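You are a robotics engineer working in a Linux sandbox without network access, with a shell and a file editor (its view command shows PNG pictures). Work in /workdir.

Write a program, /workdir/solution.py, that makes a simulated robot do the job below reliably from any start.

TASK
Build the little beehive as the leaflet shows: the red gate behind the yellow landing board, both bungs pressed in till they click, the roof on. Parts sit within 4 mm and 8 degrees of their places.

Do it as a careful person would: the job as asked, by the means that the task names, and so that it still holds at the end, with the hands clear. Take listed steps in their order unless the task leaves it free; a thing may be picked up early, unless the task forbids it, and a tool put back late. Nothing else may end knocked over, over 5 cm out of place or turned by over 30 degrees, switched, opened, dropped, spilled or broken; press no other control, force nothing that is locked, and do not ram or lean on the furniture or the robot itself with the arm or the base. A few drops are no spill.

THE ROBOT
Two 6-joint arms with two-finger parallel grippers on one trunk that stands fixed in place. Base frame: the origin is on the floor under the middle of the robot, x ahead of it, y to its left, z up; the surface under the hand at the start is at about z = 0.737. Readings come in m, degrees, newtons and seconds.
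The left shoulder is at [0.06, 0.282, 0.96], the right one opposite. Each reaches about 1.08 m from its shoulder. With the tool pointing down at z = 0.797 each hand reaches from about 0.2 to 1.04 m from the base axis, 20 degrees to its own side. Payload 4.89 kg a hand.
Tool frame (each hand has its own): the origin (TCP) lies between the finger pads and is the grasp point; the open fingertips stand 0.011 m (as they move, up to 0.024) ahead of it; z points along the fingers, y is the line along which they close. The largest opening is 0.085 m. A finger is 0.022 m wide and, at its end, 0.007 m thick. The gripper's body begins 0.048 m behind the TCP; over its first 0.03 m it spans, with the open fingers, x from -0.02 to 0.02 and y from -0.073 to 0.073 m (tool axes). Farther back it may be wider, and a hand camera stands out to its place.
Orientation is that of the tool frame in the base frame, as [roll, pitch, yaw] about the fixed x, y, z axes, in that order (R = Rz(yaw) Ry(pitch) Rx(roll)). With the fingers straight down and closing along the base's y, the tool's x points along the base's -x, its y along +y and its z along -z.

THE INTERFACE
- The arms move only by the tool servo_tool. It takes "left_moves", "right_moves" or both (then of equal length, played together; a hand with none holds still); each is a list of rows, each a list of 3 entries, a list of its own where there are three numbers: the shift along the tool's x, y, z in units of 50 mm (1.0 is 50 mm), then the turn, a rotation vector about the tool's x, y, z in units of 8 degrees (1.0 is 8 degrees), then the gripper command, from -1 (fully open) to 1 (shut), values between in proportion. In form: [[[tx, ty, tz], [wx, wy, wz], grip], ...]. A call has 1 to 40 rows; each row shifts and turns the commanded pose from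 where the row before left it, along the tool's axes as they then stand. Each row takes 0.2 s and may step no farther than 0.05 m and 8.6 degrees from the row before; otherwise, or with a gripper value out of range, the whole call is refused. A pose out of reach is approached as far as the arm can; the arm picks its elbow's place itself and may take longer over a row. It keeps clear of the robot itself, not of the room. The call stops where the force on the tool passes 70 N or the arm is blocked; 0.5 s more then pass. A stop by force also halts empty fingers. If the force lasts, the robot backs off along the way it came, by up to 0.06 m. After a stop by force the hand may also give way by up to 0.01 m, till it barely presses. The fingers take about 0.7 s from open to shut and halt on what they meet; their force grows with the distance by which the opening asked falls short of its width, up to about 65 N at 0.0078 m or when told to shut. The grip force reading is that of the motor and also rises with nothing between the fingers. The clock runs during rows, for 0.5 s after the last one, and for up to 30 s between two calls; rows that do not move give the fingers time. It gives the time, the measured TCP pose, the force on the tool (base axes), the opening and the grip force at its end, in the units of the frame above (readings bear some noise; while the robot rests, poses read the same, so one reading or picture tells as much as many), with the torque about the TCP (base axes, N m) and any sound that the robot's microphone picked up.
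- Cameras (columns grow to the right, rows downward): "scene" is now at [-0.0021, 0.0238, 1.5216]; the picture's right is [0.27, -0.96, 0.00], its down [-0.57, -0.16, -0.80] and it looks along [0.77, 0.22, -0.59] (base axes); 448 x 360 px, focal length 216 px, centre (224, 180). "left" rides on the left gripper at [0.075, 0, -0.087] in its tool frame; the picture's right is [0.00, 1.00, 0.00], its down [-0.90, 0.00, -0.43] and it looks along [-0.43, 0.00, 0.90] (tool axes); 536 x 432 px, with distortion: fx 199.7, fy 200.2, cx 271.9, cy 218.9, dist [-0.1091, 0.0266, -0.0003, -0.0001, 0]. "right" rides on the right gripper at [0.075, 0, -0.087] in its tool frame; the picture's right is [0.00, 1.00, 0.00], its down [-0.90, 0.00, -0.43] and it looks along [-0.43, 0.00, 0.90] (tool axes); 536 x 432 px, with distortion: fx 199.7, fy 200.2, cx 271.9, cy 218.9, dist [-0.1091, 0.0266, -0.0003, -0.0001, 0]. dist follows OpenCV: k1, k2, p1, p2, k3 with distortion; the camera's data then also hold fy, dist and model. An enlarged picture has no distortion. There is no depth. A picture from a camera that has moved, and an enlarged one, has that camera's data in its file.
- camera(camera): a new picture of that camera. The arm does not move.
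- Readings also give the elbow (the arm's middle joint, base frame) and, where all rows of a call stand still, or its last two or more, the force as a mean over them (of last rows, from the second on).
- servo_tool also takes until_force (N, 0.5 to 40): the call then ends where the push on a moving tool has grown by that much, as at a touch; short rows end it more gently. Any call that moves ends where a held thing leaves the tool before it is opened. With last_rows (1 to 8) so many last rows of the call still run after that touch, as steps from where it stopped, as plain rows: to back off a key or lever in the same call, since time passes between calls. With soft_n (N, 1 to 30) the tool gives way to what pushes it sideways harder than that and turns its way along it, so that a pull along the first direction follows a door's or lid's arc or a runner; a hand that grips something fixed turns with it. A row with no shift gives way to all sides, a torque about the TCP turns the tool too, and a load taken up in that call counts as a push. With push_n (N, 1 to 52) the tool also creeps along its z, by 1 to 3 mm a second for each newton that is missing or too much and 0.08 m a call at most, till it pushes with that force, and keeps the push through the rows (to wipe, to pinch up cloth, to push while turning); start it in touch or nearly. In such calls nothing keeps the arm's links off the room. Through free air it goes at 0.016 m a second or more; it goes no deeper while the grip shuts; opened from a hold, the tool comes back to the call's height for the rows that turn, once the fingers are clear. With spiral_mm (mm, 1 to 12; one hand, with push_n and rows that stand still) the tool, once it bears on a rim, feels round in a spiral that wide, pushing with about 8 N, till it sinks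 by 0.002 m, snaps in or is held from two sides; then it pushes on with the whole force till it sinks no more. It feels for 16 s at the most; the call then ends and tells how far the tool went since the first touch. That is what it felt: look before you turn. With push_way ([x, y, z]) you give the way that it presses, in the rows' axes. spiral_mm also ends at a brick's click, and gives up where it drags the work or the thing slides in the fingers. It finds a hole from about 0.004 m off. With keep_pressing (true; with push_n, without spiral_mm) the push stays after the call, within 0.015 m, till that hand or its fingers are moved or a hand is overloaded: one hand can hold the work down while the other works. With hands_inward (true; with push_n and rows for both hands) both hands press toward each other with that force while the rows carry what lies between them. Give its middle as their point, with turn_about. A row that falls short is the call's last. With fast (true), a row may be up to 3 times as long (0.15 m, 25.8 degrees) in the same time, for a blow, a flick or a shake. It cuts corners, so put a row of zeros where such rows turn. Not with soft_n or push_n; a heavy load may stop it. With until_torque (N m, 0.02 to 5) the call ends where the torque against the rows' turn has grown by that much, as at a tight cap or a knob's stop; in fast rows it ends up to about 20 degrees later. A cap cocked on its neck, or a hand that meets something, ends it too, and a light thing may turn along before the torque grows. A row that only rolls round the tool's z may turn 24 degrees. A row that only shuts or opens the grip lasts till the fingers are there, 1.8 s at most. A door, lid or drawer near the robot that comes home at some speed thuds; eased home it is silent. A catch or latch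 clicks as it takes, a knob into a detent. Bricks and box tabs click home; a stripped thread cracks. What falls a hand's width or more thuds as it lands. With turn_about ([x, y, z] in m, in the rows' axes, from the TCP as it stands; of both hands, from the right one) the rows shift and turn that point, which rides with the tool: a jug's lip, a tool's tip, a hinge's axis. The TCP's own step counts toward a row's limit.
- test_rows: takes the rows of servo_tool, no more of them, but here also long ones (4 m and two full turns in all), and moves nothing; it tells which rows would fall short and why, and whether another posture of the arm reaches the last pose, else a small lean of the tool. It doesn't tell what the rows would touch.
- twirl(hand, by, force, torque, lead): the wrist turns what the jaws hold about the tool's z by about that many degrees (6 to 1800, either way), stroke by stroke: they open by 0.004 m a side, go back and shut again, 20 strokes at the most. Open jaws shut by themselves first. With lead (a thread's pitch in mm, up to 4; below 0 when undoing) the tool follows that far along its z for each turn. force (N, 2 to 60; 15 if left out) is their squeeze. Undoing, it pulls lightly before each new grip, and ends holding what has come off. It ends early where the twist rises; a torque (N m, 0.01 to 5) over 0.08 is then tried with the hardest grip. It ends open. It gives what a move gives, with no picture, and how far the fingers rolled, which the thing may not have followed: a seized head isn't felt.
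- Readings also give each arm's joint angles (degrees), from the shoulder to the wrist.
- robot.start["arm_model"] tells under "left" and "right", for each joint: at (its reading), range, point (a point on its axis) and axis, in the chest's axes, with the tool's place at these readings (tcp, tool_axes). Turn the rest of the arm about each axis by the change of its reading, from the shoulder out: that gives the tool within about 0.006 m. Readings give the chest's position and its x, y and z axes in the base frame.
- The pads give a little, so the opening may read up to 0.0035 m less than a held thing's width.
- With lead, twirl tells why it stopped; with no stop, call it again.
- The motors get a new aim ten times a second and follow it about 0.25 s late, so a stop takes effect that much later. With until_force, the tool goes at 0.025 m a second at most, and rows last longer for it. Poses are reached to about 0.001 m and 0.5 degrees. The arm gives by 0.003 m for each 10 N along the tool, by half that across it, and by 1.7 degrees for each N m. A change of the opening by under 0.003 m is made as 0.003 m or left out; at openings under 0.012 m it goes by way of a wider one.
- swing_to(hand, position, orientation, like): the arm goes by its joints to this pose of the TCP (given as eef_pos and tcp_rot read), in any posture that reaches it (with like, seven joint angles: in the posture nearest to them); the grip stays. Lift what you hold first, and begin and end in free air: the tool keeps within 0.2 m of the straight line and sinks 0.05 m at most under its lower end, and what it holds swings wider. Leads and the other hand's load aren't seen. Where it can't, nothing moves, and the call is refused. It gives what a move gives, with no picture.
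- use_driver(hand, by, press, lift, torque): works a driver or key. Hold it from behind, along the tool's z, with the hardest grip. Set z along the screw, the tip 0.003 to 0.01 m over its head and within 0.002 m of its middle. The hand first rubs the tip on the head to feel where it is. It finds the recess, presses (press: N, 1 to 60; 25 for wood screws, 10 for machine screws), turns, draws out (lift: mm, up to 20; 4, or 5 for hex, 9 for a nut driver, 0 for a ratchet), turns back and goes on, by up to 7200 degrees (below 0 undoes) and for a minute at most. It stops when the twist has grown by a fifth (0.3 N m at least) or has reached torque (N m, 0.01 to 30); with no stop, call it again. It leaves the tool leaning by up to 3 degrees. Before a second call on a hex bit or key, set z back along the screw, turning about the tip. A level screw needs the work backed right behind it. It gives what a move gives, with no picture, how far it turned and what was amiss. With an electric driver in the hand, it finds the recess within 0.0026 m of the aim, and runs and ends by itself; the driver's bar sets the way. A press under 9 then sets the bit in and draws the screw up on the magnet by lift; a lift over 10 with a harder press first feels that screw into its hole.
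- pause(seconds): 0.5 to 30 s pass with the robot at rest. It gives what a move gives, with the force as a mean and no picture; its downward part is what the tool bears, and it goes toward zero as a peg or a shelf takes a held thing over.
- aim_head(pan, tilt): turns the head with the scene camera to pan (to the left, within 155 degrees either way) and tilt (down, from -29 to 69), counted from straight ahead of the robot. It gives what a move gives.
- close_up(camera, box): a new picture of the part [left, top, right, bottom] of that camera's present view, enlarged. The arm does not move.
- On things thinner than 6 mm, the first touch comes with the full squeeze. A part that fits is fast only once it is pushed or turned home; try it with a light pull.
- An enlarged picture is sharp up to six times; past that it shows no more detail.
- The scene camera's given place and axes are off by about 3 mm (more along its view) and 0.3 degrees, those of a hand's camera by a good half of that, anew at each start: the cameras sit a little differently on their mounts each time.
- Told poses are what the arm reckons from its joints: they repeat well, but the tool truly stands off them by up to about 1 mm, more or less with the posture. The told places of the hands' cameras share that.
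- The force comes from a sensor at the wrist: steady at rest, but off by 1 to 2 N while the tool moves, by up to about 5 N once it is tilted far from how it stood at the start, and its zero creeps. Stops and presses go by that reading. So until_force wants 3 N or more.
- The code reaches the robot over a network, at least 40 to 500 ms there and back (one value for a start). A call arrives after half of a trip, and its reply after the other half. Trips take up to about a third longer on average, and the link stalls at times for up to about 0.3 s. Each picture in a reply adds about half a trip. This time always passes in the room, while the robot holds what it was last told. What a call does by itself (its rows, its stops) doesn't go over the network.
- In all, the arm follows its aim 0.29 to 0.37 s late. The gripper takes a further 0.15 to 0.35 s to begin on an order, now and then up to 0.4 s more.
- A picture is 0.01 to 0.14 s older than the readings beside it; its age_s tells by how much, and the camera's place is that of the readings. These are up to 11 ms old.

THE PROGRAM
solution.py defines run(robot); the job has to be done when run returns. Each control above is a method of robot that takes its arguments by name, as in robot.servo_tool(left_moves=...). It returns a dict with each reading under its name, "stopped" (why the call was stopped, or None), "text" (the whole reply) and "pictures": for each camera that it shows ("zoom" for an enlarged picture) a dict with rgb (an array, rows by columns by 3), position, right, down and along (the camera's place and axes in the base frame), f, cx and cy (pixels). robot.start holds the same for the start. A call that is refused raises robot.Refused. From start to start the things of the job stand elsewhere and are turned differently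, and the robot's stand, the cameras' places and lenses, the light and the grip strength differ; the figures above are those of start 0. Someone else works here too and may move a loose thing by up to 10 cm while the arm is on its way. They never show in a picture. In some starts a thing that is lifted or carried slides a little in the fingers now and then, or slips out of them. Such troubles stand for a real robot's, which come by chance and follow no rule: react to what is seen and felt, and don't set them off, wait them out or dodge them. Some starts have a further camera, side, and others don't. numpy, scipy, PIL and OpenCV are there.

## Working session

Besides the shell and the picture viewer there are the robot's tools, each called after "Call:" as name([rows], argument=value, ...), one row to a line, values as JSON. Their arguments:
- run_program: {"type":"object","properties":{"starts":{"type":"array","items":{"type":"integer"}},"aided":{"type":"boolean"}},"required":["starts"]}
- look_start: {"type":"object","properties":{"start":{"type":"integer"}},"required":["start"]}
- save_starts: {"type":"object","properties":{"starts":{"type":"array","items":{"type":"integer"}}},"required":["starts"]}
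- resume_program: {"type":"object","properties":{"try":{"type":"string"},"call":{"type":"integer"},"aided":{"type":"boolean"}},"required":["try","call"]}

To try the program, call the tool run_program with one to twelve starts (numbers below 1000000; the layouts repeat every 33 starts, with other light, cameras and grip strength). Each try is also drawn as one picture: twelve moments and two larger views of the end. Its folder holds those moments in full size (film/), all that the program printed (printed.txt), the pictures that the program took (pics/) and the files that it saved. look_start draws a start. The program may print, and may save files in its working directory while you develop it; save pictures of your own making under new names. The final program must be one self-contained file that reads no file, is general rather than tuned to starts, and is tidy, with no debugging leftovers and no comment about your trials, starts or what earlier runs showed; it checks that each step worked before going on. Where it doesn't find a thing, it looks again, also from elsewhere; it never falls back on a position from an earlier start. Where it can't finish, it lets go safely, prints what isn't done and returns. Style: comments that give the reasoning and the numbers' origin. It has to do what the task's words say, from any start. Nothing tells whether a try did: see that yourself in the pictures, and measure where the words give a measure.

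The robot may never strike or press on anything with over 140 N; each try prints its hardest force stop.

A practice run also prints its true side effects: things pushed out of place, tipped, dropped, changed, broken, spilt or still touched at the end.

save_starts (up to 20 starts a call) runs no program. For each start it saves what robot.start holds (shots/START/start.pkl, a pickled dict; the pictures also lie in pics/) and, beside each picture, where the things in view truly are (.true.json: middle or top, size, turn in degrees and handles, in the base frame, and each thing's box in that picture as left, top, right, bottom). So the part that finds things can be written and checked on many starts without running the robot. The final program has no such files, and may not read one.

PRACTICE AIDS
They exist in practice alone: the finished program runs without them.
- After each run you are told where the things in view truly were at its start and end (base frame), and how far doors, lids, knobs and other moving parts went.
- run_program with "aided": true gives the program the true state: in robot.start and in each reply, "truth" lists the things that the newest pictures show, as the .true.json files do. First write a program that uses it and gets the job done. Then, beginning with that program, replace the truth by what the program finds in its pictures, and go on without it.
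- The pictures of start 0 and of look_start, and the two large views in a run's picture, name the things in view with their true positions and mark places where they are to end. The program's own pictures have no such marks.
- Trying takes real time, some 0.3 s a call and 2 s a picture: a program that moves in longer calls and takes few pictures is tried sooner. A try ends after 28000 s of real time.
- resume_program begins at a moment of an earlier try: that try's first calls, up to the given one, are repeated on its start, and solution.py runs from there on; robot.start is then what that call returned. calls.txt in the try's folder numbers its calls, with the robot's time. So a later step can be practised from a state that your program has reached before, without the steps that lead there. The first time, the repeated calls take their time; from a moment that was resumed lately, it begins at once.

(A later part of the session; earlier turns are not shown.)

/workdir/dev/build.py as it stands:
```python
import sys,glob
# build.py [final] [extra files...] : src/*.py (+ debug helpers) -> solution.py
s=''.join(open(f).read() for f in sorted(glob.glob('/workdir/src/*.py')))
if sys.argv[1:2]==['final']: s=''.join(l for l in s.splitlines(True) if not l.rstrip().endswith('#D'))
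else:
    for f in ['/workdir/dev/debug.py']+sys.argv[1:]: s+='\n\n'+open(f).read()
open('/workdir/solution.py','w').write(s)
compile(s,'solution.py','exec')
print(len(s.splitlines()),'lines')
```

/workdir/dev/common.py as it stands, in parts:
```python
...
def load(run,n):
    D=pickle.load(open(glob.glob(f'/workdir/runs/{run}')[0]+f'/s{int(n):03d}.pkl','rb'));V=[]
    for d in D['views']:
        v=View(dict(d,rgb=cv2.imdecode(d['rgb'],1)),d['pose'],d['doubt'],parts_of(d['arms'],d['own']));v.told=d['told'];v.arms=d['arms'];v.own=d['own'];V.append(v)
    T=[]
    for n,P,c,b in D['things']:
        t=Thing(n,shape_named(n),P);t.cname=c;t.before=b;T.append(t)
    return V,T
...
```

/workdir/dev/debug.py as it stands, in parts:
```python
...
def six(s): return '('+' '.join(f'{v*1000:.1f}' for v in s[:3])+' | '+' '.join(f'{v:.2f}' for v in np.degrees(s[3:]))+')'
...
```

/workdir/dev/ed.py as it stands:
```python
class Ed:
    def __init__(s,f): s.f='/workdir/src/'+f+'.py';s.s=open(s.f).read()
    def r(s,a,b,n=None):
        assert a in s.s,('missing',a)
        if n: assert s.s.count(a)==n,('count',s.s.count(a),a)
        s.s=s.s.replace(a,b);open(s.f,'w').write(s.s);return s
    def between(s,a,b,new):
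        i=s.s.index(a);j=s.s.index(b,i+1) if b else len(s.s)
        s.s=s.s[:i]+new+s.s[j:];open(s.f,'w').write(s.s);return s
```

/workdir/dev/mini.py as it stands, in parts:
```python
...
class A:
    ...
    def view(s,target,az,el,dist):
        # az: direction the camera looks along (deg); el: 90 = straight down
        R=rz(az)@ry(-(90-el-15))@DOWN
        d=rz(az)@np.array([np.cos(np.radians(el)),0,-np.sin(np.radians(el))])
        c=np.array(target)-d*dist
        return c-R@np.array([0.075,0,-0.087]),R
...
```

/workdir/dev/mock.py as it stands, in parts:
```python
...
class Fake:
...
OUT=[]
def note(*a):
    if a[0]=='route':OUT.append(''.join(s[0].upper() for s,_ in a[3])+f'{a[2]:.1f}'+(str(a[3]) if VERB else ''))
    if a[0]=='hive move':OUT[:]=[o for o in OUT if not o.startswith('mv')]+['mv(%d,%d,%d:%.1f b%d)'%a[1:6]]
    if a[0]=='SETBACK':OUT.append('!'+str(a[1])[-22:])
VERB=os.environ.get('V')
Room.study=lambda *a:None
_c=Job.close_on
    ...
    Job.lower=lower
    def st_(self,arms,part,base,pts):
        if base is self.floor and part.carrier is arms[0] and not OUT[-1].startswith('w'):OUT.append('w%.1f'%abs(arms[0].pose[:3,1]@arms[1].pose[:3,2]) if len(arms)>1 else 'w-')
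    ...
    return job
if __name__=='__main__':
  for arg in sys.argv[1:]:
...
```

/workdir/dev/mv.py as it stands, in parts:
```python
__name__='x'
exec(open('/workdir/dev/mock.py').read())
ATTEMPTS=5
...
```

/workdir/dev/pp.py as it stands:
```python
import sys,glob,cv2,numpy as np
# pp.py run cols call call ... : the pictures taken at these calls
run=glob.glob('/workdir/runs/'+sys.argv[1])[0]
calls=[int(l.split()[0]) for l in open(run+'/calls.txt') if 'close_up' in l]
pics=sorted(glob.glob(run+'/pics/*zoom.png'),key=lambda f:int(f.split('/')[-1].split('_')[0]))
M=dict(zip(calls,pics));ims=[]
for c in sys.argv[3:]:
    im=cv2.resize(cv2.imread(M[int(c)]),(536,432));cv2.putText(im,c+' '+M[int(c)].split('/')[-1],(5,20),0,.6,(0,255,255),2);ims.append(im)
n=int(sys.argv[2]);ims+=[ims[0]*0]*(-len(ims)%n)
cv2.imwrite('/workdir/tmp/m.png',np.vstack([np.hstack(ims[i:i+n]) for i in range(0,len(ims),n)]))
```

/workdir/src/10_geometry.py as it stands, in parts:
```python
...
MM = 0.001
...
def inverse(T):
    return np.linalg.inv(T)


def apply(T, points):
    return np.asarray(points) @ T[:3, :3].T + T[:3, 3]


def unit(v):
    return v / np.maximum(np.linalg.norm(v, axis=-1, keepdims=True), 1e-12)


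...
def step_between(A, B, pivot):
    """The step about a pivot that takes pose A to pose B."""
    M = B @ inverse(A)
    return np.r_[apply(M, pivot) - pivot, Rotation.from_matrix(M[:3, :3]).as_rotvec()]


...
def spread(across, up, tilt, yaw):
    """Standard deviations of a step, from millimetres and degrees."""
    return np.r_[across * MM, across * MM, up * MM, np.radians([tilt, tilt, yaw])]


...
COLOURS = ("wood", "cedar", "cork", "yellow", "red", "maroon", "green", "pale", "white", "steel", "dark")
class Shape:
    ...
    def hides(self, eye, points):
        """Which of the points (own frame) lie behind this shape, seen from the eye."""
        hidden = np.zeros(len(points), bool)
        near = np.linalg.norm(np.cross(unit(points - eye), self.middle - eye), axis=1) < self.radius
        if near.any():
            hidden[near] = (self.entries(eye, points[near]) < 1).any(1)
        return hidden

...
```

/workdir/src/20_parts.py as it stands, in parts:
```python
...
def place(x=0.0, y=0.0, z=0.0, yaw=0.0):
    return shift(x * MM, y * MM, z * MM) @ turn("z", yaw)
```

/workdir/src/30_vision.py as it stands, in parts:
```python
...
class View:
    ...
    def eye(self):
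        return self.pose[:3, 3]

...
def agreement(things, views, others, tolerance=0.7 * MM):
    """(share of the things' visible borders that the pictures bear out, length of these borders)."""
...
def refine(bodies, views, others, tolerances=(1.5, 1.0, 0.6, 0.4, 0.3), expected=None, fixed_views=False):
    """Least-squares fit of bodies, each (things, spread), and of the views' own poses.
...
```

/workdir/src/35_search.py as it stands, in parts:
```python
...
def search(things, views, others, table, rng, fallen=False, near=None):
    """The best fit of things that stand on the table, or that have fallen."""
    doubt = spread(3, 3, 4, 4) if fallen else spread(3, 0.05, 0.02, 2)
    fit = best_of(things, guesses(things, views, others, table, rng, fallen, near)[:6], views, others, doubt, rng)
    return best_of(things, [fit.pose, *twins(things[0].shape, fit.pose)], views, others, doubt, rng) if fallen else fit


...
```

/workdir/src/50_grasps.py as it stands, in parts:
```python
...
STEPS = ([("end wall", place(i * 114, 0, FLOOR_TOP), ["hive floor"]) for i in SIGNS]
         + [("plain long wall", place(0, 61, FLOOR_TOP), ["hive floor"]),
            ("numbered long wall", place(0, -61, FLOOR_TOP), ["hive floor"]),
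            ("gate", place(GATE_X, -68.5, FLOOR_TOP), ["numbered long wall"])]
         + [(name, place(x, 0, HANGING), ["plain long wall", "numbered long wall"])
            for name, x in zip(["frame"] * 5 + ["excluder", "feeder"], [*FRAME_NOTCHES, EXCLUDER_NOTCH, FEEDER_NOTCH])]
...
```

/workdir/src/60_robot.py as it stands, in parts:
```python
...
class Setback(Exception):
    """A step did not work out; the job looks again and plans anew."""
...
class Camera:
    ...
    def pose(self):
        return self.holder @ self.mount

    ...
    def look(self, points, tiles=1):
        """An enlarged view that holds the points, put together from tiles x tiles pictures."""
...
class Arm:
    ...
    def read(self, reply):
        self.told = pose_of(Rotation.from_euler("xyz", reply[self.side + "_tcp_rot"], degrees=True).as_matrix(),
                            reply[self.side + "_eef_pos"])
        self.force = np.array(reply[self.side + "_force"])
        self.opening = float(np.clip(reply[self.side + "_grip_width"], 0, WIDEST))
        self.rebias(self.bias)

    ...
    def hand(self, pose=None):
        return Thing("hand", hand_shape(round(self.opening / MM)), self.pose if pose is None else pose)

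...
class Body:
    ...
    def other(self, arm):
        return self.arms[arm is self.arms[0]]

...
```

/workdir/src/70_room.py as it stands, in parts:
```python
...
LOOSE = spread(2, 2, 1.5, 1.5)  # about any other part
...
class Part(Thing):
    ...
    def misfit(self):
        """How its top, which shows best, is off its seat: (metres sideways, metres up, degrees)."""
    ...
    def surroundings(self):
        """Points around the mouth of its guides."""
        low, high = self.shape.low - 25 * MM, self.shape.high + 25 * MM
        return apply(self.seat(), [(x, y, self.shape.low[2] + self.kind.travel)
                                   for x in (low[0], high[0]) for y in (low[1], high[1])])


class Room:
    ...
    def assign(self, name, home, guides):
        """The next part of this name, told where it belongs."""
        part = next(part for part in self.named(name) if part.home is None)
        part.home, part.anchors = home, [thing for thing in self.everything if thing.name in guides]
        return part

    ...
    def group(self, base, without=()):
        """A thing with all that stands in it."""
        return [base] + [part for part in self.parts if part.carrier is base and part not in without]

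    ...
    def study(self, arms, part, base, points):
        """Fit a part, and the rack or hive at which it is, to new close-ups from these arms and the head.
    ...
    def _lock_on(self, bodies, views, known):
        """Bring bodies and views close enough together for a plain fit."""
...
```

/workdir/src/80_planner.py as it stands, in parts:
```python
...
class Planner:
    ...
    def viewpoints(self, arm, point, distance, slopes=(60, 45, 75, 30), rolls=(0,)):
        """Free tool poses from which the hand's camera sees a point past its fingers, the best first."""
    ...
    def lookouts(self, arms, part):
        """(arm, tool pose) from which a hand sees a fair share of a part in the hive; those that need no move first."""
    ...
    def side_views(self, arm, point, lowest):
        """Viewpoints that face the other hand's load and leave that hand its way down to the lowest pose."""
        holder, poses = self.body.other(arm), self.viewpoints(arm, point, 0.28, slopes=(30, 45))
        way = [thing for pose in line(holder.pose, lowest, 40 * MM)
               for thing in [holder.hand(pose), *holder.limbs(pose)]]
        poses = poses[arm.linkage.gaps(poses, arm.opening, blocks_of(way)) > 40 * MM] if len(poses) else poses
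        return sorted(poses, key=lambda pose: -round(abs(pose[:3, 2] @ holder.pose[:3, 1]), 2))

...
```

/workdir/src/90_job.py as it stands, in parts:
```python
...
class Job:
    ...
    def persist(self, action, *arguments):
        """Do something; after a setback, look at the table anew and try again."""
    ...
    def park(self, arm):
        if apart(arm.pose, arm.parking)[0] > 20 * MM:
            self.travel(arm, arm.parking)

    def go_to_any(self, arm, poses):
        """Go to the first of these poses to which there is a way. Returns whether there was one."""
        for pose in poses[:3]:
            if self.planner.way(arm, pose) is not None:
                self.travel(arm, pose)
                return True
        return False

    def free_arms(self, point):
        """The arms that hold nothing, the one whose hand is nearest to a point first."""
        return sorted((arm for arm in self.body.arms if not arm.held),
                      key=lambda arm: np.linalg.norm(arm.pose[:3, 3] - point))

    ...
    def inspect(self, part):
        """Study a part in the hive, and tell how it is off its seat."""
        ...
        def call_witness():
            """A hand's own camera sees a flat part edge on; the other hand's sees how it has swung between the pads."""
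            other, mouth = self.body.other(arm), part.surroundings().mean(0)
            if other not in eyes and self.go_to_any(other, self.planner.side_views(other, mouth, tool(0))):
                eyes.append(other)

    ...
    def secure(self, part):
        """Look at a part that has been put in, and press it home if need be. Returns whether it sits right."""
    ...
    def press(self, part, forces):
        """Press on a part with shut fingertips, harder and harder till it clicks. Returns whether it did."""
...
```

View /workdir/tmp/m.png

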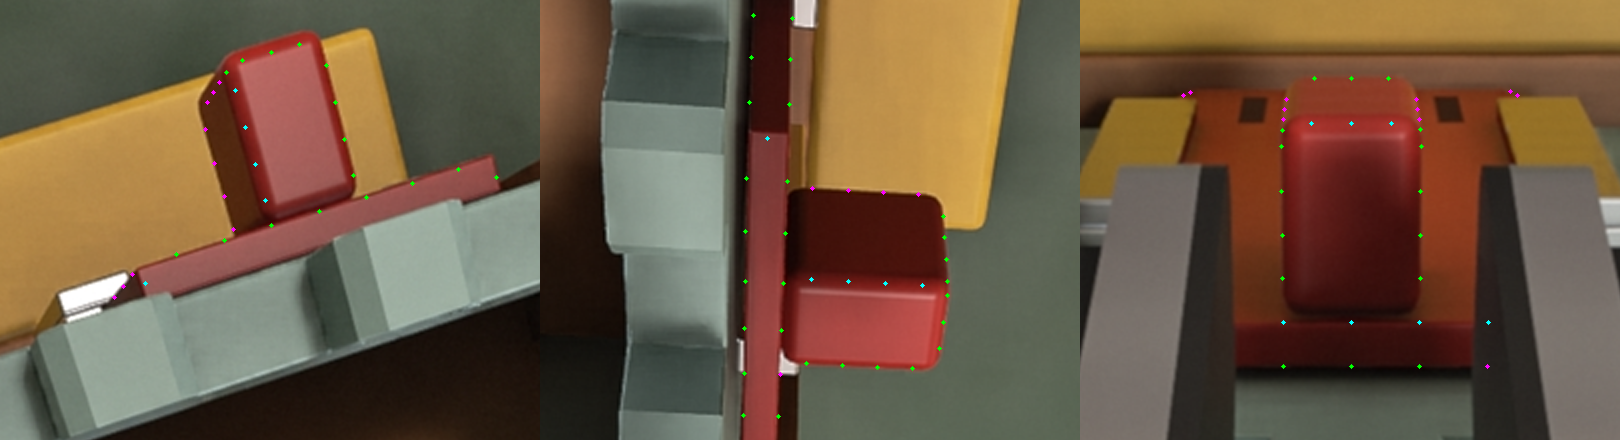

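```bash
cd /workdir && python3 - <<'E'
import sys;sys.path.insert(0,'dev')
from ed import Ed
Ed('30_vision').r('''            least = 0.5 if COLOURS[colour] == "green" else 0.15  # the glossy feeder mirrors the room along its borders
''','''            least = 0.5 if COLOURS[colour] in GLOSSY else 0.15
''')
Ed('10_geometry').r('''"white", "steel", "dark")
''','''"white", "steel", "dark")
GLOSSY = ("green", "red")  # the feeder and the gate mirror other colours along their borders
''',1)
E
cat > tmp/g.py <<'E'
exec(open('/workdir/dev/common.py').read())
import re
def note(*a):pass
class R: rng=np.random.default_rng(0)
cases=[];miss=[]
for f in sorted(glob.glob('/workdir/runs/01[4-9]*/log.txt')+glob.glob('/workdir/runs/022*/log.txt')):
    L=open(f).read().split('\n')
    for a,b in zip(L,L[1:]):
        m=re.search(r'snap (\d+) study gate',a)
        if m and 'seated' in b:cases.append((f.split('/')[-2],m[1]))
for run,n in cases:
    out=[]
    for GLOSSY in (('green',),('green','red')):
        try:V,T=load(run,n)
        except Exception: break
        g=[t for t in T if t.name=='gate'][0];w=[t for t in T if t.name.startswith('numbered')][0]
        seat=w.pose@place(-40,-7.5,0);g.pose=g.before
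        for v in V:v.told=v.pose;v.doubt=spread(.2,.2,.02,.02)
        Room._lock_on(R,[([g],LOOSE)],V,T);refine([([g],LOOSE)],V,T,(.8,.5,.35,.3,.3))
        out.append('%.2f %-42s'%(agreement([g],V,T)[0],six(step_between(np.eye(4),inverse(seat)@g.pose,np.array([0,-.009,.09])))))
    print(run,*out)
E
python3 tmp/g.py
```

```text
014_start11 0.90 (-0.5 0.0 -1.3 | -0.03 0.05 -0.03)         0.89 (-0.5 0.0 -1.3 | -0.04 0.04 -0.03)        
014_start17 0.71 (0.3 -1.2 0.2 | 0.16 0.51 0.49)            0.83 (0.3 -1.2 0.3 | 0.20 0.37 0.37)           
014_start4 0.88 (-0.1 -0.8 0.4 | -0.07 0.03 -0.13)         0.92 (-0.1 -0.9 0.5 | 0.01 0.13 -0.20)         
014_start5 0.93 (0.1 -0.2 -0.9 | 0.06 0.02 -0.04)          0.93 (0.1 -0.2 -0.9 | 0.05 0.05 -0.10)         
014_start6 0.92 (-0.0 0.0 -0.9 | -0.15 0.01 -0.03)         0.93 (-0.0 0.0 -0.9 | -0.15 0.03 -0.07)        
014_start8 0.95 (0.6 -0.6 -0.6 | 0.35 0.03 0.60)           0.95 (0.6 -0.5 -0.7 | 0.34 0.04 0.59)          
015_start33 0.88 (-0.0 0.3 -1.0 | -0.30 -0.07 0.50)         0.87 (-0.2 0.4 -1.1 | -0.36 -0.07 -0.18)       
015_start50 0.97 (-0.2 -0.8 -0.3 | 0.26 0.17 -0.37)         0.98 (-0.2 -0.8 -0.3 | 0.25 0.16 -0.36)        
015_start52 0.92 (0.0 0.2 -1.1 | -0.11 0.00 -0.54)          0.92 (0.0 0.3 -1.1 | -0.12 0.01 -0.56)         
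016_start40 0.92 (0.2 0.4 -1.6 | -0.23 -0.18 -0.06)         0.92 (0.2 0.4 -1.6 | -0.22 -0.18 -0.05)        
016_start43 0.76 (1.3 -0.5 1.6 | -0.59 0.15 -0.33)          0.95 (1.9 -0.4 2.4 | -0.00 0.17 -0.49)         
016_start45 0.97 (-0.5 0.0 -0.9 | -0.23 0.06 -0.28)         0.97 (-0.5 0.0 -0.9 | -0.22 0.07 -0.29)        
016_start46 0.98 (-0.4 -0.2 -1.2 | 0.05 -0.13 0.01)         1.00 (-0.4 -0.2 -1.2 | 0.05 -0.13 0.01)        
016_start47 0.85 (-0.0 -0.6 -1.1 | 0.80 0.09 -0.66)         0.84 (-0.0 -0.6 -1.1 | 0.80 0.09 -0.65)        
016_start48 0.78 (-0.7 -1.0 1.1 | 0.76 0.17 0.29)           0.93 (-0.3 -1.0 0.8 | 0.60 1.18 0.33)          
016_start67 0.85 (0.4 -0.7 -0.1 | 0.14 0.21 -0.24)          0.89 (0.4 -0.8 0.0 | 0.20 0.17 -0.02)          
016_start69 0.94 (0.5 0.1 -1.7 | 0.77 -0.04 -0.16)          0.94 (0.5 0.1 -1.7 | 0.77 -0.04 -0.16)         
016_start71 0.94 (0.2 -0.1 -0.5 | -0.16 0.05 -0.17)         0.94 (0.2 -0.1 -0.5 | -0.15 0.04 -0.18)        
016_start75 0.86 (0.2 -1.3 0.2 | 0.49 -0.17 0.09)           0.96 (0.2 -1.3 0.6 | 0.56 -0.35 0.10)          
016_start83 0.91 (-0.2 -0.8 -0.2 | 0.12 0.15 -0.22)         0.91 (-0.2 -0.8 -0.2 | 0.14 0.14 -0.22)        
016_start85 0.87 (0.5 0.5 -0.6 | -0.66 0.06 -0.53)          0.87 (0.5 0.5 -0.6 | -0.65 0.06 -0.52)         
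018_start101 0.95 (0.2 -0.6 0.0 | 0.23 0.14 -0.37)           0.97 (0.2 -0.6 0.0 | 0.23 0.14 -0.37)          
018_start103 0.90 (-0.4 -0.7 0.0 | 0.30 0.17 -0.21)          0.92 (-0.4 -0.7 0.1 | 0.33 0.22 -0.37)         
018_start105 0.93 (0.5 -0.5 -1.0 | 0.45 -0.07 -0.04)         0.93 (0.5 -0.5 -1.0 | 0.45 -0.07 -0.03)        
018_start110 0.93 (0.0 0.3 -1.1 | -0.18 -0.09 0.26)          0.95 (0.0 0.3 -1.0 | -0.18 -0.08 0.21)         
018_start117 0.94 (0.3 -0.7 -0.3 | 0.49 -0.05 0.51)          0.98 (0.3 -0.8 -0.3 | 0.48 0.01 0.36)          
018_start99 0.94 (0.0 -0.2 -0.8 | -0.06 0.12 0.02)          0.94 (0.1 -0.3 -0.7 | -0.02 0.11 0.11)         
019_start132 0.92 (-0.3 -0.5 -1.3 | 0.84 -0.03 -0.18)        0.92 (-0.3 -0.5 -1.3 | 0.84 -0.03 -0.18)       
019_start134 0.96 (0.1 -0.8 -0.1 | 0.53 0.05 0.43)           0.97 (0.1 -0.8 -0.2 | 0.52 0.08 0.43)          
019_start136 0.88 (-0.3 -0.8 0.0 | 0.12 0.20 0.26)           0.93 (-0.3 -0.8 0.1 | 0.14 0.23 0.16)          
019_start138 0.91 (-0.5 0.1 -0.9 | -0.19 -0.08 0.35)         0.91 (-0.5 0.4 -1.1 | -0.30 -0.08 0.34)        
019_start143 0.89 (-0.4 -0.2 -1.3 | 0.05 0.05 -0.20)         0.89 (-0.4 -0.2 -1.3 | 0.04 0.05 -0.21)        
022_start21 0.81 (0.2 -0.6 -0.3 | -6.16 6.45 -0.52)         0.95 (-0.0 -0.5 0.7 | -0.16 -0.26 -0.40)       
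022_start22 0.58 (-0.2 -0.8 -0.0 | 0.13 0.06 -0.06)         0.91 (-0.2 -1.0 0.5 | 0.20 0.07 -0.07)         
022_start23 0.82 (1.3 -1.2 1.5 | 0.05 0.28 0.47)            0.93 (0.7 -1.2 0.8 | 0.06 -0.85 0.42)          
```

```bash
cd /workdir && grep -h lookouts runs/016_start{40,43,45,47}/log.txt | awk '{printf "%s/%s ",$3,$4}' | fold -w 230; echo; cat > tmp/e13.py <<'E'
import sys;sys.path.insert(0,'dev')
from ed import Ed
e=Ed('80_planner')
e.between('    def lookouts(','    def side_views(','''    def lookouts(self, arms, part, views):
        """(arm, tool pose) from which a hand sees a fair share of a part in the hive, from other sides than the views.

        Those that need no move come first.
        """
        options = [(arm, arm.pose) for arm in arms if np.linalg.norm(arm.pose[:3, 3] - part.middle) < 0.2]
        options += [(arm, pose) for arm in arms
                    for pose in self.viewpoints(arm, part.middle, 0.22, (60, 45, 75, 90), (0, 130, -130))[:60]]
        points = apply(part.pose, self.rng.permutation(part.shape.points)[:80])
        worths = []
        for arm, pose in options:
            eye = (pose @ arm.camera.mount)[:3, 3]
            hidden = [thing.shape.hides(apply(inverse(thing.pose), eye), apply(inverse(thing.pose), points))
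                      for thing in (arm.hand(pose), *self.room.group(self.room.floor, [part]))]
            novelty = [np.linalg.norm(unit(eye - part.middle) - unit(view.eye - part.middle)) for view in views]
            worths.append((1 - np.any(hidden, axis=0).mean()) * min([0.8, *novelty]))  # 0.8 is about 45 degrees
        note('lookouts', np.array(worths[:1]) / .8, round(max(worths, default=0) / .8, 2))  #D
        return [option for option, worth in zip(options, worths) if worth > (0.75 if views else 0.4) * max(worths)]

''')
e=Ed('70_room')
e.r('''    def study(self, arms, part, base, points):
        """Fit a part, and the rack or hive at which it is, to new close-ups from these arms and the head.

        The arms learn from this where they truly stand. Raises Setback if either is not seen.
        """''','''    def study(self, arms, part, base, points, earlier=()):
        """Fit a part, and the rack or hive at which it is, to new close-ups from these arms and the head.

        The arms learn from this where they truly stand. Raises Setback if either is not
        seen. Returns the hands' views, which can be passed in again while nothing moves.
        """''')
e.r('''        views = [arm.camera.look(points) for arm in arms] + [self.body.head.look(points)]''',
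    '''        views = [*(arm.camera.look(points) for arm in arms), *earlier, self.body.head.look(points)]''')
e.r('''            raise Setback(f"the {part.name} is the other way round")
''','''            raise Setback(f"the {part.name} is the other way round")
        return views[:-1]
''')
e.r('''        self.fallen = False  # whether it may lie anyhow
''','''        self.fallen = False  # whether it may lie anyhow
        self.clicked = False  # whether it was heard to snap in since it was last let go
''')
e=Ed('90_job')
e.between('    def inspect(self','    # --- one part ---','''    def sits(self, part, aside, proud, angle):
        """Whether a part is off its seat by less than so many millimetres sideways and up, and degrees.

        One view tells depth badly, so a part that seems off is looked at from up to three sides.
        """
        views = []
        for _ in range(3):
            points = np.vstack([part.corners, part.surroundings()])
            views = self.room.study([self.post_lookout(part, views)], part, self.room.floor, points, views)
            note('seated', six(step_between(part.home, inverse(self.room.floor.pose) @ part.pose, apply(part.home, part.shape.middle))), np.array(part.misfit()) * [1000, 1000, 1])  #D
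            if np.less(part.misfit(), (aside * MM, proud * MM, angle)).all():
                return True
        return False

    def post_lookout(self, part, views):
        """Bring a hand to where it adds to these views of a part in the hive. Returns its arm."""
        for arm, pose in self.planner.lookouts(self.free_arms(part.middle), part, views)[:6]:
            if pose is not arm.pose:
                self.park(self.body.other(arm))
            if pose is arm.pose or self.go_to_any(arm, [pose]):
                return arm
        raise Setback(f"no hand gets a look at the {part.name}")

''')
e.between('    def secure(self','    def press(self','''    def secure(self, part):
        """Look at a part that has been put in, and press it home if need be. Returns whether it sits right."""
        if part.kind.tight:
            if not part.clicked and self.sits(part, 4, 12, 30):  # its 8 mm plug stands in the hole's mouth
                part.clicked = self.press(part, (12, 22, 32, 42, 52))  # push fits take up to 45 N
            return self.sits(part, 3, 2 if part.clicked else 0.7, 8)
        sits = self.sits(part, 3.5, 2.5, 5)  # inside the 4 mm and 8 degrees asked for
        aside, proud, angle = part.misfit()
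        if proud > 2.5 * MM and aside < 3 * MM and angle < 8:
            self.press(part, (10,))
            sits = self.sits(part, 3.5, 3, 5)
        if sits and part.hangs:  # its notches fix a hanging part better than the little that shows of it
            part.pose = part.seat()
        return sits

''')
e.r('''        if self.planner.setbacks:
            call_witness()
''','''        if self.planner.setbacks or kind.strays:
            call_witness()
''')
e.r('''        part.carrier, part.pose = carrier, pose
        arm.set_fingers''','''        part.carrier, part.pose, part.clicked = carrier, pose, False
        arm.set_fingers''')
e=Ed('50_grasps')
e.r('''    before: how far in front of its seat it hovers, to keep off a wall behind it.
''','''    before: how far in front of its seat it hovers, to keep off a wall behind it.
    strays: whether it could pass by its guides without a touch being felt.
''')
e.r('slide=13, before=0):','slide=13, before=0, strays=False):')
e.r('self.shape, self.turns, self.passable, self.tight = shape, turns, passable, tight','self.shape, self.turns, self.passable, self.tight, self.strays = shape, turns, passable, tight, strays')
e.r('slide=22, before=12)','slide=22, before=12, strays=True)')
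E
python3 tmp/e13.py && python3 - <<'E'
s=open('/workdir/dev/mock.py').read()
s=s.replace("Room.study=lambda *a:None","""def _st(self,arms,part,base,pts,earlier=()):
    if part.name=='gate' and base is self.floor and part.carrier is arms[0] and not OUT[-1].startswith('w'):OUT.append('w%.1f'%abs(arms[0].pose[:3,1]@arms[1].pose[:3,2]) if len(arms)>1 else 'w-')
    return []
Room.study=_st""")
s=s.replace("    if a[0]=='SETBACK'","    if a[0]=='lookouts' and os.environ.get('LK'):OUT.append('<%.2f/%.2f>'%(a[1][0],a[2]))\n    if a[0]=='SETBACK'")
s=s.replace("def st_(self,arms,part,base,pts):","def st_(self,arms,part,base,pts,earlier=()):")
s=s.replace("if __name__=='__main__':","if os.environ.get('UPTO'):\n    def _b(self):\n        for step in STEPS[:5]:self.persist(self.put_in,self.room.assign(*step))\n    Job.build=_b\nif __name__=='__main__':")
open('/workdir/dev/mock.py','w').write(s)
E
LK=1 OMP_NUM_THREADS=1 python3 dev/mock.py 7 10 9; nproc
```

```text
[0.61]/0.88 [0.65]/0.88 [0.82]/0.89 [0.82]/0.96 [0.8]/0.92 [0.79]/0.98 [0.72]/0.94 [0.68]/0.94 [0.7]/0.99 [0.78]/0.99 [0.72]/0.94 [0.68]/0.91 [0.9]/0.94 [0.6]/0.6 [0.82]/0.82 [0.62]/0.62 [0.95]/0.95 [0.9]/0.99 [0.62]/0.86 [0.54]/0
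.85 [0.88]/0.95 [0.8]/0.92 [0.04]/0.72 [0.75]/0.94 [0.7]/0.96 [0.71]/0.98 [0.61]/0.98 [0.62]/0.98 [0.68]/0.92 [0.55]/0.95 [0.78]/0.99 [0.81]/0.99 [0.72]/0.92 [0.95]/0.95 [0.65]/0.65 [0.93]/0.92 [0.69]/0.69 [0.85]/0.85 [0.96]/1.0 [
0.59]/0.86 [0.61]/0.89 [0.78]/0.9 [0.86]/0.95 [0.72]/0.9 [0.64]/0.94 [0.68]/0.96 [0.68]/0.98 [0.68]/0.98 [0.69]/0.98 [0.74]/0.98 [0.64]/0.92 [0.89]/0.92 [0.61]/0.61 [0.88]/0.88 [0.6]/0.6 [0.8]/0.8 [0.97]/0.99 [0.56]/0.88 [0.32]/0.
62 [0.76]/0.95 [0.88]/0.98 [0.78]/0.91 [0.59]/0.98 [0.5]/0.96 [0.28]/0.88 [0.38]/0.82 [0.41]/0.82 [0.57]/0.71 [0.54]/0.75 [0.89]/0.92 [0.64]/0.64 [0.8]/0.8 [0.64]/0.64 [0.82]/0.82 [0.85]/0.98 
7 9s 0 L0.0 <0.65/0.86> L0.0 <0.62/0.91> L0.3 <0.85/0.92> L0.3 <0.85/0.99> LR5.0 LR3.0 w0.8 <0.76/0.88> L1.6 <0.76/0.96> L1.1 <0.80/0.99> L1.1 <0.68/0.94> R1.1 <0.76/0.94> R0.5 <0.75/0.99> R1.4 <0.71/0.94> R0.6 <0.72/0.92> L0.6 <0.61/0.91> L0.0 <0.66/0.70> <0.57/0.80> L0.0 <0.70/0.74> <0.61/0.75> L0.0 <0.78/0.96>
10 8s 0 L0.0 <0.60/0.90> L0.4 <0.50/0.86> L0.3 <0.85/0.92> L0.5 <0.69/1.00> L1.4 w0.9 <0.05/0.91> R1.6 <0.70/0.94> R1.1 <0.72/0.95> R1.2 <0.72/0.99> R1.4 <0.62/0.94> R0.8 <0.69/0.96> R2.1 <0.71/0.91> R2.0 <0.56/0.91> L0.6 <0.62/0.89> L0.0 <0.71/0.72> <0.57/0.74> L0.3 <0.74/0.80> <0.59/0.76> L0.0 <0.72/0.98>
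9 10s 0 L0.1 <0.65/0.88> L0.1 <0.62/0.88> L0.3 <0.84/0.92> L2.6 <0.90/1.00> LRL9.7 LRL8.5 RL3.5 w0.8 <0.00/0.66> L1.7 <0.71/0.95> L1.2 <0.70/0.98> L1.4 <0.65/0.98> L1.4 <0.61/0.95> L0.9 <0.68/0.98> L2.1 <0.72/0.98> L2.0 <0.59/0.88> L0.6 <0.65/0.90> L0.3 <0.65/0.69> <0.59/0.76> L0.0 <0.70/0.74> <0.56/0.69> L0.2 <0.86/0.96>
2
```

```bash
cd /workdir && export UPTO=1 OMP_NUM_THREADS=1; (python3 dev/mock.py 0 1 2 3 5 14 15 17 19 0:1 0:2 0:3 1:4 1:5 2:6 2:7 3:8 3:9 5:10 5:11 0:41 1:42 2:43 3:44 > tmp/o1 & python3 dev/mock.py 7:12 7:13 9:14 9:15 9:16 10:17 10:18 14:19 14:20 15:21 15:22 17:23 17:24 19:25 19:26 19:27 9:28 9:29 10:30 14:31 15:32 17:33 > tmp/o2; wait); cat tmp/o1 tmp/o2
```

```text
0 2s 0 L0.0 L0.1 L0.3 L0.3 L1.2 w0.8
1 2s 0 L0.0 L1.4 L0.3 L0.3 L1.2 w0.6
2 2s 0 L0.4 R0.0 R0.3 L0.5 RL5.0 RL3.0 w0.8
3 3s 0 L0.0 R0.0 L0.3 L0.3 LR5.0 LR3.0 w0.8
5 4s 0 mv(0,0,27:3.5 b0) L0.0 L1.4 L0.9 L0.3 L1.2 w0.8
14 2s 0 L0.0 R0.5 L0.5 L0.3 LR5.1 LR3.0 w0.8
15 4s 0 mv(0,0,27:3.6 b0) L0.0 L1.4 L0.3 L0.3 L1.4 w0.9
17 4s 0 mv(-20,-20,-18:3.5 b1) R0.1 R0.6 L0.3 L0.3 L1.2 w0.5
19 3s 0 unseen gate's stand L0.0 L0.0 L0.3 L0.3 LR7.9 LR3.1 w0.9
0:1 2s 0 0.81,0.19,-77 L0.0 L0.1 L0.3 L0.3 L1.2 w0.9
0:2 3s 0 0.81,0.21,-171 L0.5 L0.1 R0.3 L0.5 L1.2 w0.7
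0:3 2s 0 0.84,0.17,14 L0.0 L0.4 L0.3 L0.3 L1.2 w0.8
1:4 3s 0 0.77,0.22,104 L0.0 L0.1 L0.3 L0.3 L1.2 w0.9
1:5 3s 0 0.80,0.25,-169 L0.1 L0.1 L0.5 L0.3 L1.2 w0.7
2:6 3s 0 0.83,0.14,174 mv(-30,20,18:2.9 b0) L0.5 R0.0 R0.3 L0.5 RL5.0 RL3.0 w0.8
2:7 3s 0 0.83,0.19,105 L0.1 L0.1 L0.3 L0.5 RL5.2 RL3.2 w0.7
3:8 3s 0 0.75,0.10,82 L0.0 L0.1 L0.3 R0.3 RL5.1 RL3.1 w0.9
3:9 3s 0 0.79,0.10,-175 L0.5 R0.0 R0.3 L0.3 RL5.0 RL3.0 w0.7
5:10 4s 0 0.90,0.16,106 L0.5 L0.4 L0.0 RL3.7 RL3.6 L1.8 w0.6
5:11 10s 0 0.90,0.08,169 mv(-40,20,27:4.5 b1) L1.5 R0.1 R0.3 L0.5 L1.2 w0.8
0:41 2s 0 0.84,0.14,-161 L0.5 L0.1 R0.3 L0.5 L1.2 w0.8
1:42 2s 0 0.86,0.23,-76 L0.0 L0.1 L0.3 L0.3 L1.2 w0.9
2:43 3s 0 0.78,0.15,113 L0.0 L0.1 L0.3 L0.5 RL5.1 RL3.1 w0.8
3:44 4s 0 0.82,0.11,-3 mv(-20,0,9:3.4 b0) L0.0 L0.4 L0.3 L0.3 LR5.0 LR3.0 w0.9
7:12 3s 0 0.79,0.11,-81 L0.0 L0.1 L0.3 L0.3 LR5.0 LR3.0 w0.9
7:13 4s 0 0.91,0.07,-23 mv(-20,0,-9:3.8 b0) L0.0 R1.4 L0.3 L0.3 LR5.0 LR3.0 w0.9
9:14 3s 0 0.91,0.16,-104 mv(-30,20,27:3.8 b0) L0.0 L0.2 L0.5 L0.3 L1.2 w0.9
9:15 2s 0 0.88,0.17,-90 L0.0 L0.1 L3.0 L0.3 L1.2 w0.9
9:16 2s 0 0.89,0.17,-95 L0.0 L0.1 L3.0 L0.3 L1.2 w0.8
10:17 2s 0 0.84,0.11,8 L0.0 L1.4 L0.3 L0.3 L1.2 w0.8
10:18 3s 0 0.84,0.17,-9 mv(-20,-20,-18:3.4 b0) L0.0 R1.4 L0.3 L0.3 L1.2 w0.5
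14:19 9s 0 0.87,0.14,90 L0.1 L0.4 L0.5 RL4.1 RL4.0 LRL11.7 LRL9.3 RL3.5 w0.8
14:20 5s 0 0.89,0.14,111 R0.5 L0.4 L0.8 RL3.6 RL3.5 RL6.1 RL3.5 w0.6
15:21 4s 0 0.88,0.08,-168 mv(0,20,9:3.2 b0) L1.4 L0.1 R0.3 L0.5 L1.2 w0.8
15:22 4s 0 0.87,0.15,-16 mv(-10,-20,-18:3.8 b0) L0.0 R1.4 L0.3 L0.3 L1.2 w0.5
17:23 5s 0 0.87,0.05,13 R0.0 RL5.4 RL5.3 L0.3 L0.3 R1.2 w0.8
17:24 4s 0 0.85,0.08,-12 mv(0,-20,-9:3.4 b0) R0.1 R1.4 L0.3 L0.3 L1.2 w0.5
19:25 3s 0 unseen gate's stand 0.77,0.23,-160 L0.0 L0.0 R0.3 L0.3 RL8.0 RL3.0 w0.8
19:26 3s 0 unseen gate's stand 0.79,0.29,-89 L0.0 L0.0 L0.3 L0.3 RL8.0 RL3.0 w0.8
19:27 3s 0 unseen gate's stand 0.76,0.27,-160 L0.0 L0.0 R0.3 L0.3 RL8.0 RL3.0 w0.8
9:28 9s 0 0.89,0.17,80 mv(0,0,18:5.3 b0) L0.2 L0.1 L0.0 RL4.2 RL4.2 LRL9.7 LRL8.5 RL3.5 w0.7
9:29 9s 0 0.90,0.18,72 mv(0,0,27:5.3 b0) L0.4 L0.1 L0.0 RL4.1 RL4.0 LRL9.7 LRL8.5 RL3.5 w0.7
10:30 4s 0 0.85,0.07,-3 mv(-10,0,-27:3.5 b0) L0.0 R0.6 L0.3 L0.3 L1.2 w0.5
14:31 6s 0 0.87,0.22,171 mv(-40,-20,-27:4.9 b1) L1.4 L0.4 L0.0 L0.2 RL6.3 RL3.2 w0.2
15:32 7s 0 0.88,0.09,161 mv(0,0,45:5.1 b0) L0.6 L0.1 R0.3 L0.5 L1.2 w0.9
17:33 4s 0 0.86,0.08,175 mv(-10,-20,18:3.5 b0) L1.8 R0.0 R0.3 R0.3 L1.2 w0.8
```

```bash
cd /workdir && tail -48 runs/021_start26/calls.txt | awk '{printf "%s:%s:%s ",$1,$2,substr($4,1,1)}'
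```

```text
375:721.0:c 376:721.2:c 377:723.4:s 378:724.8:s 379:728.2:s 380:730.4:s 381:732.5:s 382:734.7:s 383:736.3:s 384:737.7:s 385:738.0:c 386:738.3:c 387:743.4:s 388:743.5:c 389:743.8:c 390:745.7:s 391:746.9:s 392:748.8:s 393:750.4:s 394:753.8:s 395:754.0:c 396:754.3:c 397:754.5:c 398:754.8:c 399:760.0:s 400:760.2:c 401:760.5:c 402:762.4:s 403:763.5:s 404:765.8:s 405:767.8:s 406:769.8:s 407:777.1:s 408:781.1:s 409:781.3:c 410:781.6:c 411:781.9:c 412:785.7:s 413:785.9:c 414:786.2:c 415:786.5:c 416:792.3:s 417:794.3:s 418:796.5:s 419:796.8:c 420:797.1:c 421:801.9:s 422:805.9:s 
```

```bash
cd /workdir && python3 dev/pp.py 021_start26 2 388 389 400 401
```

```text
(no output)
```

View /workdir/tmp/m.png

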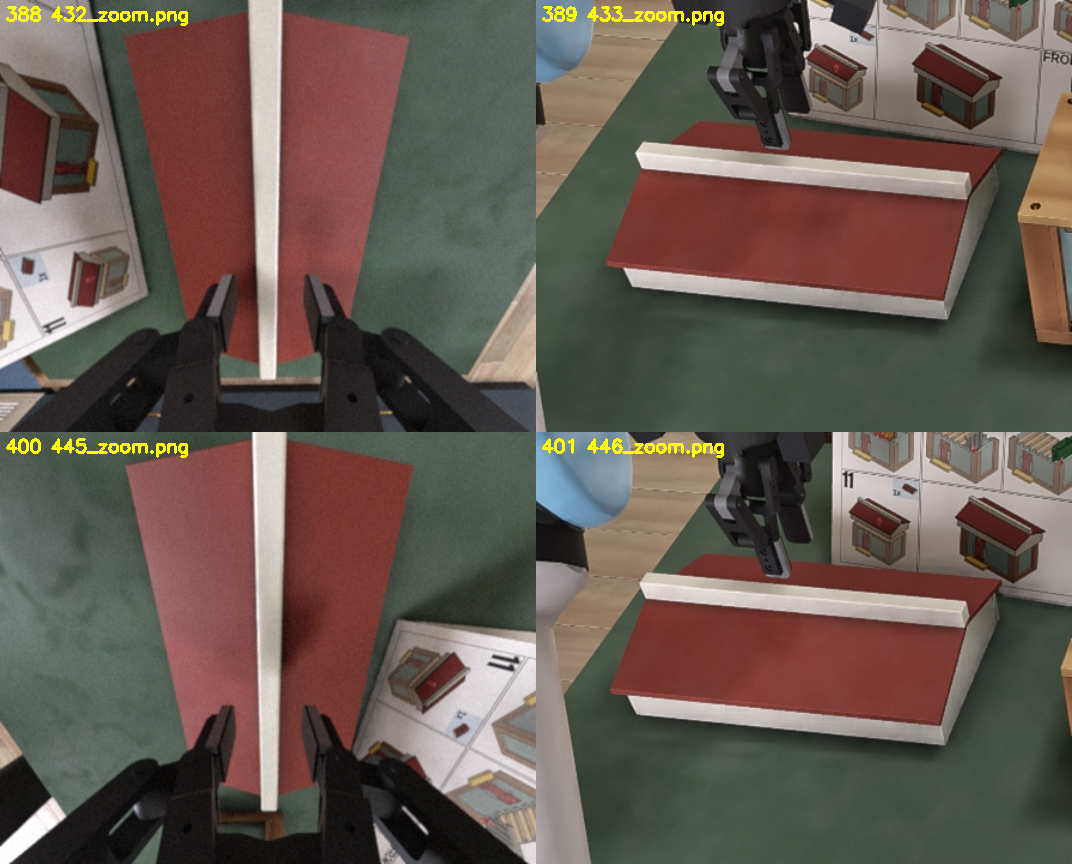

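```bash
cd /workdir && python3 dev/build.py
```

```text
2744 lines
```

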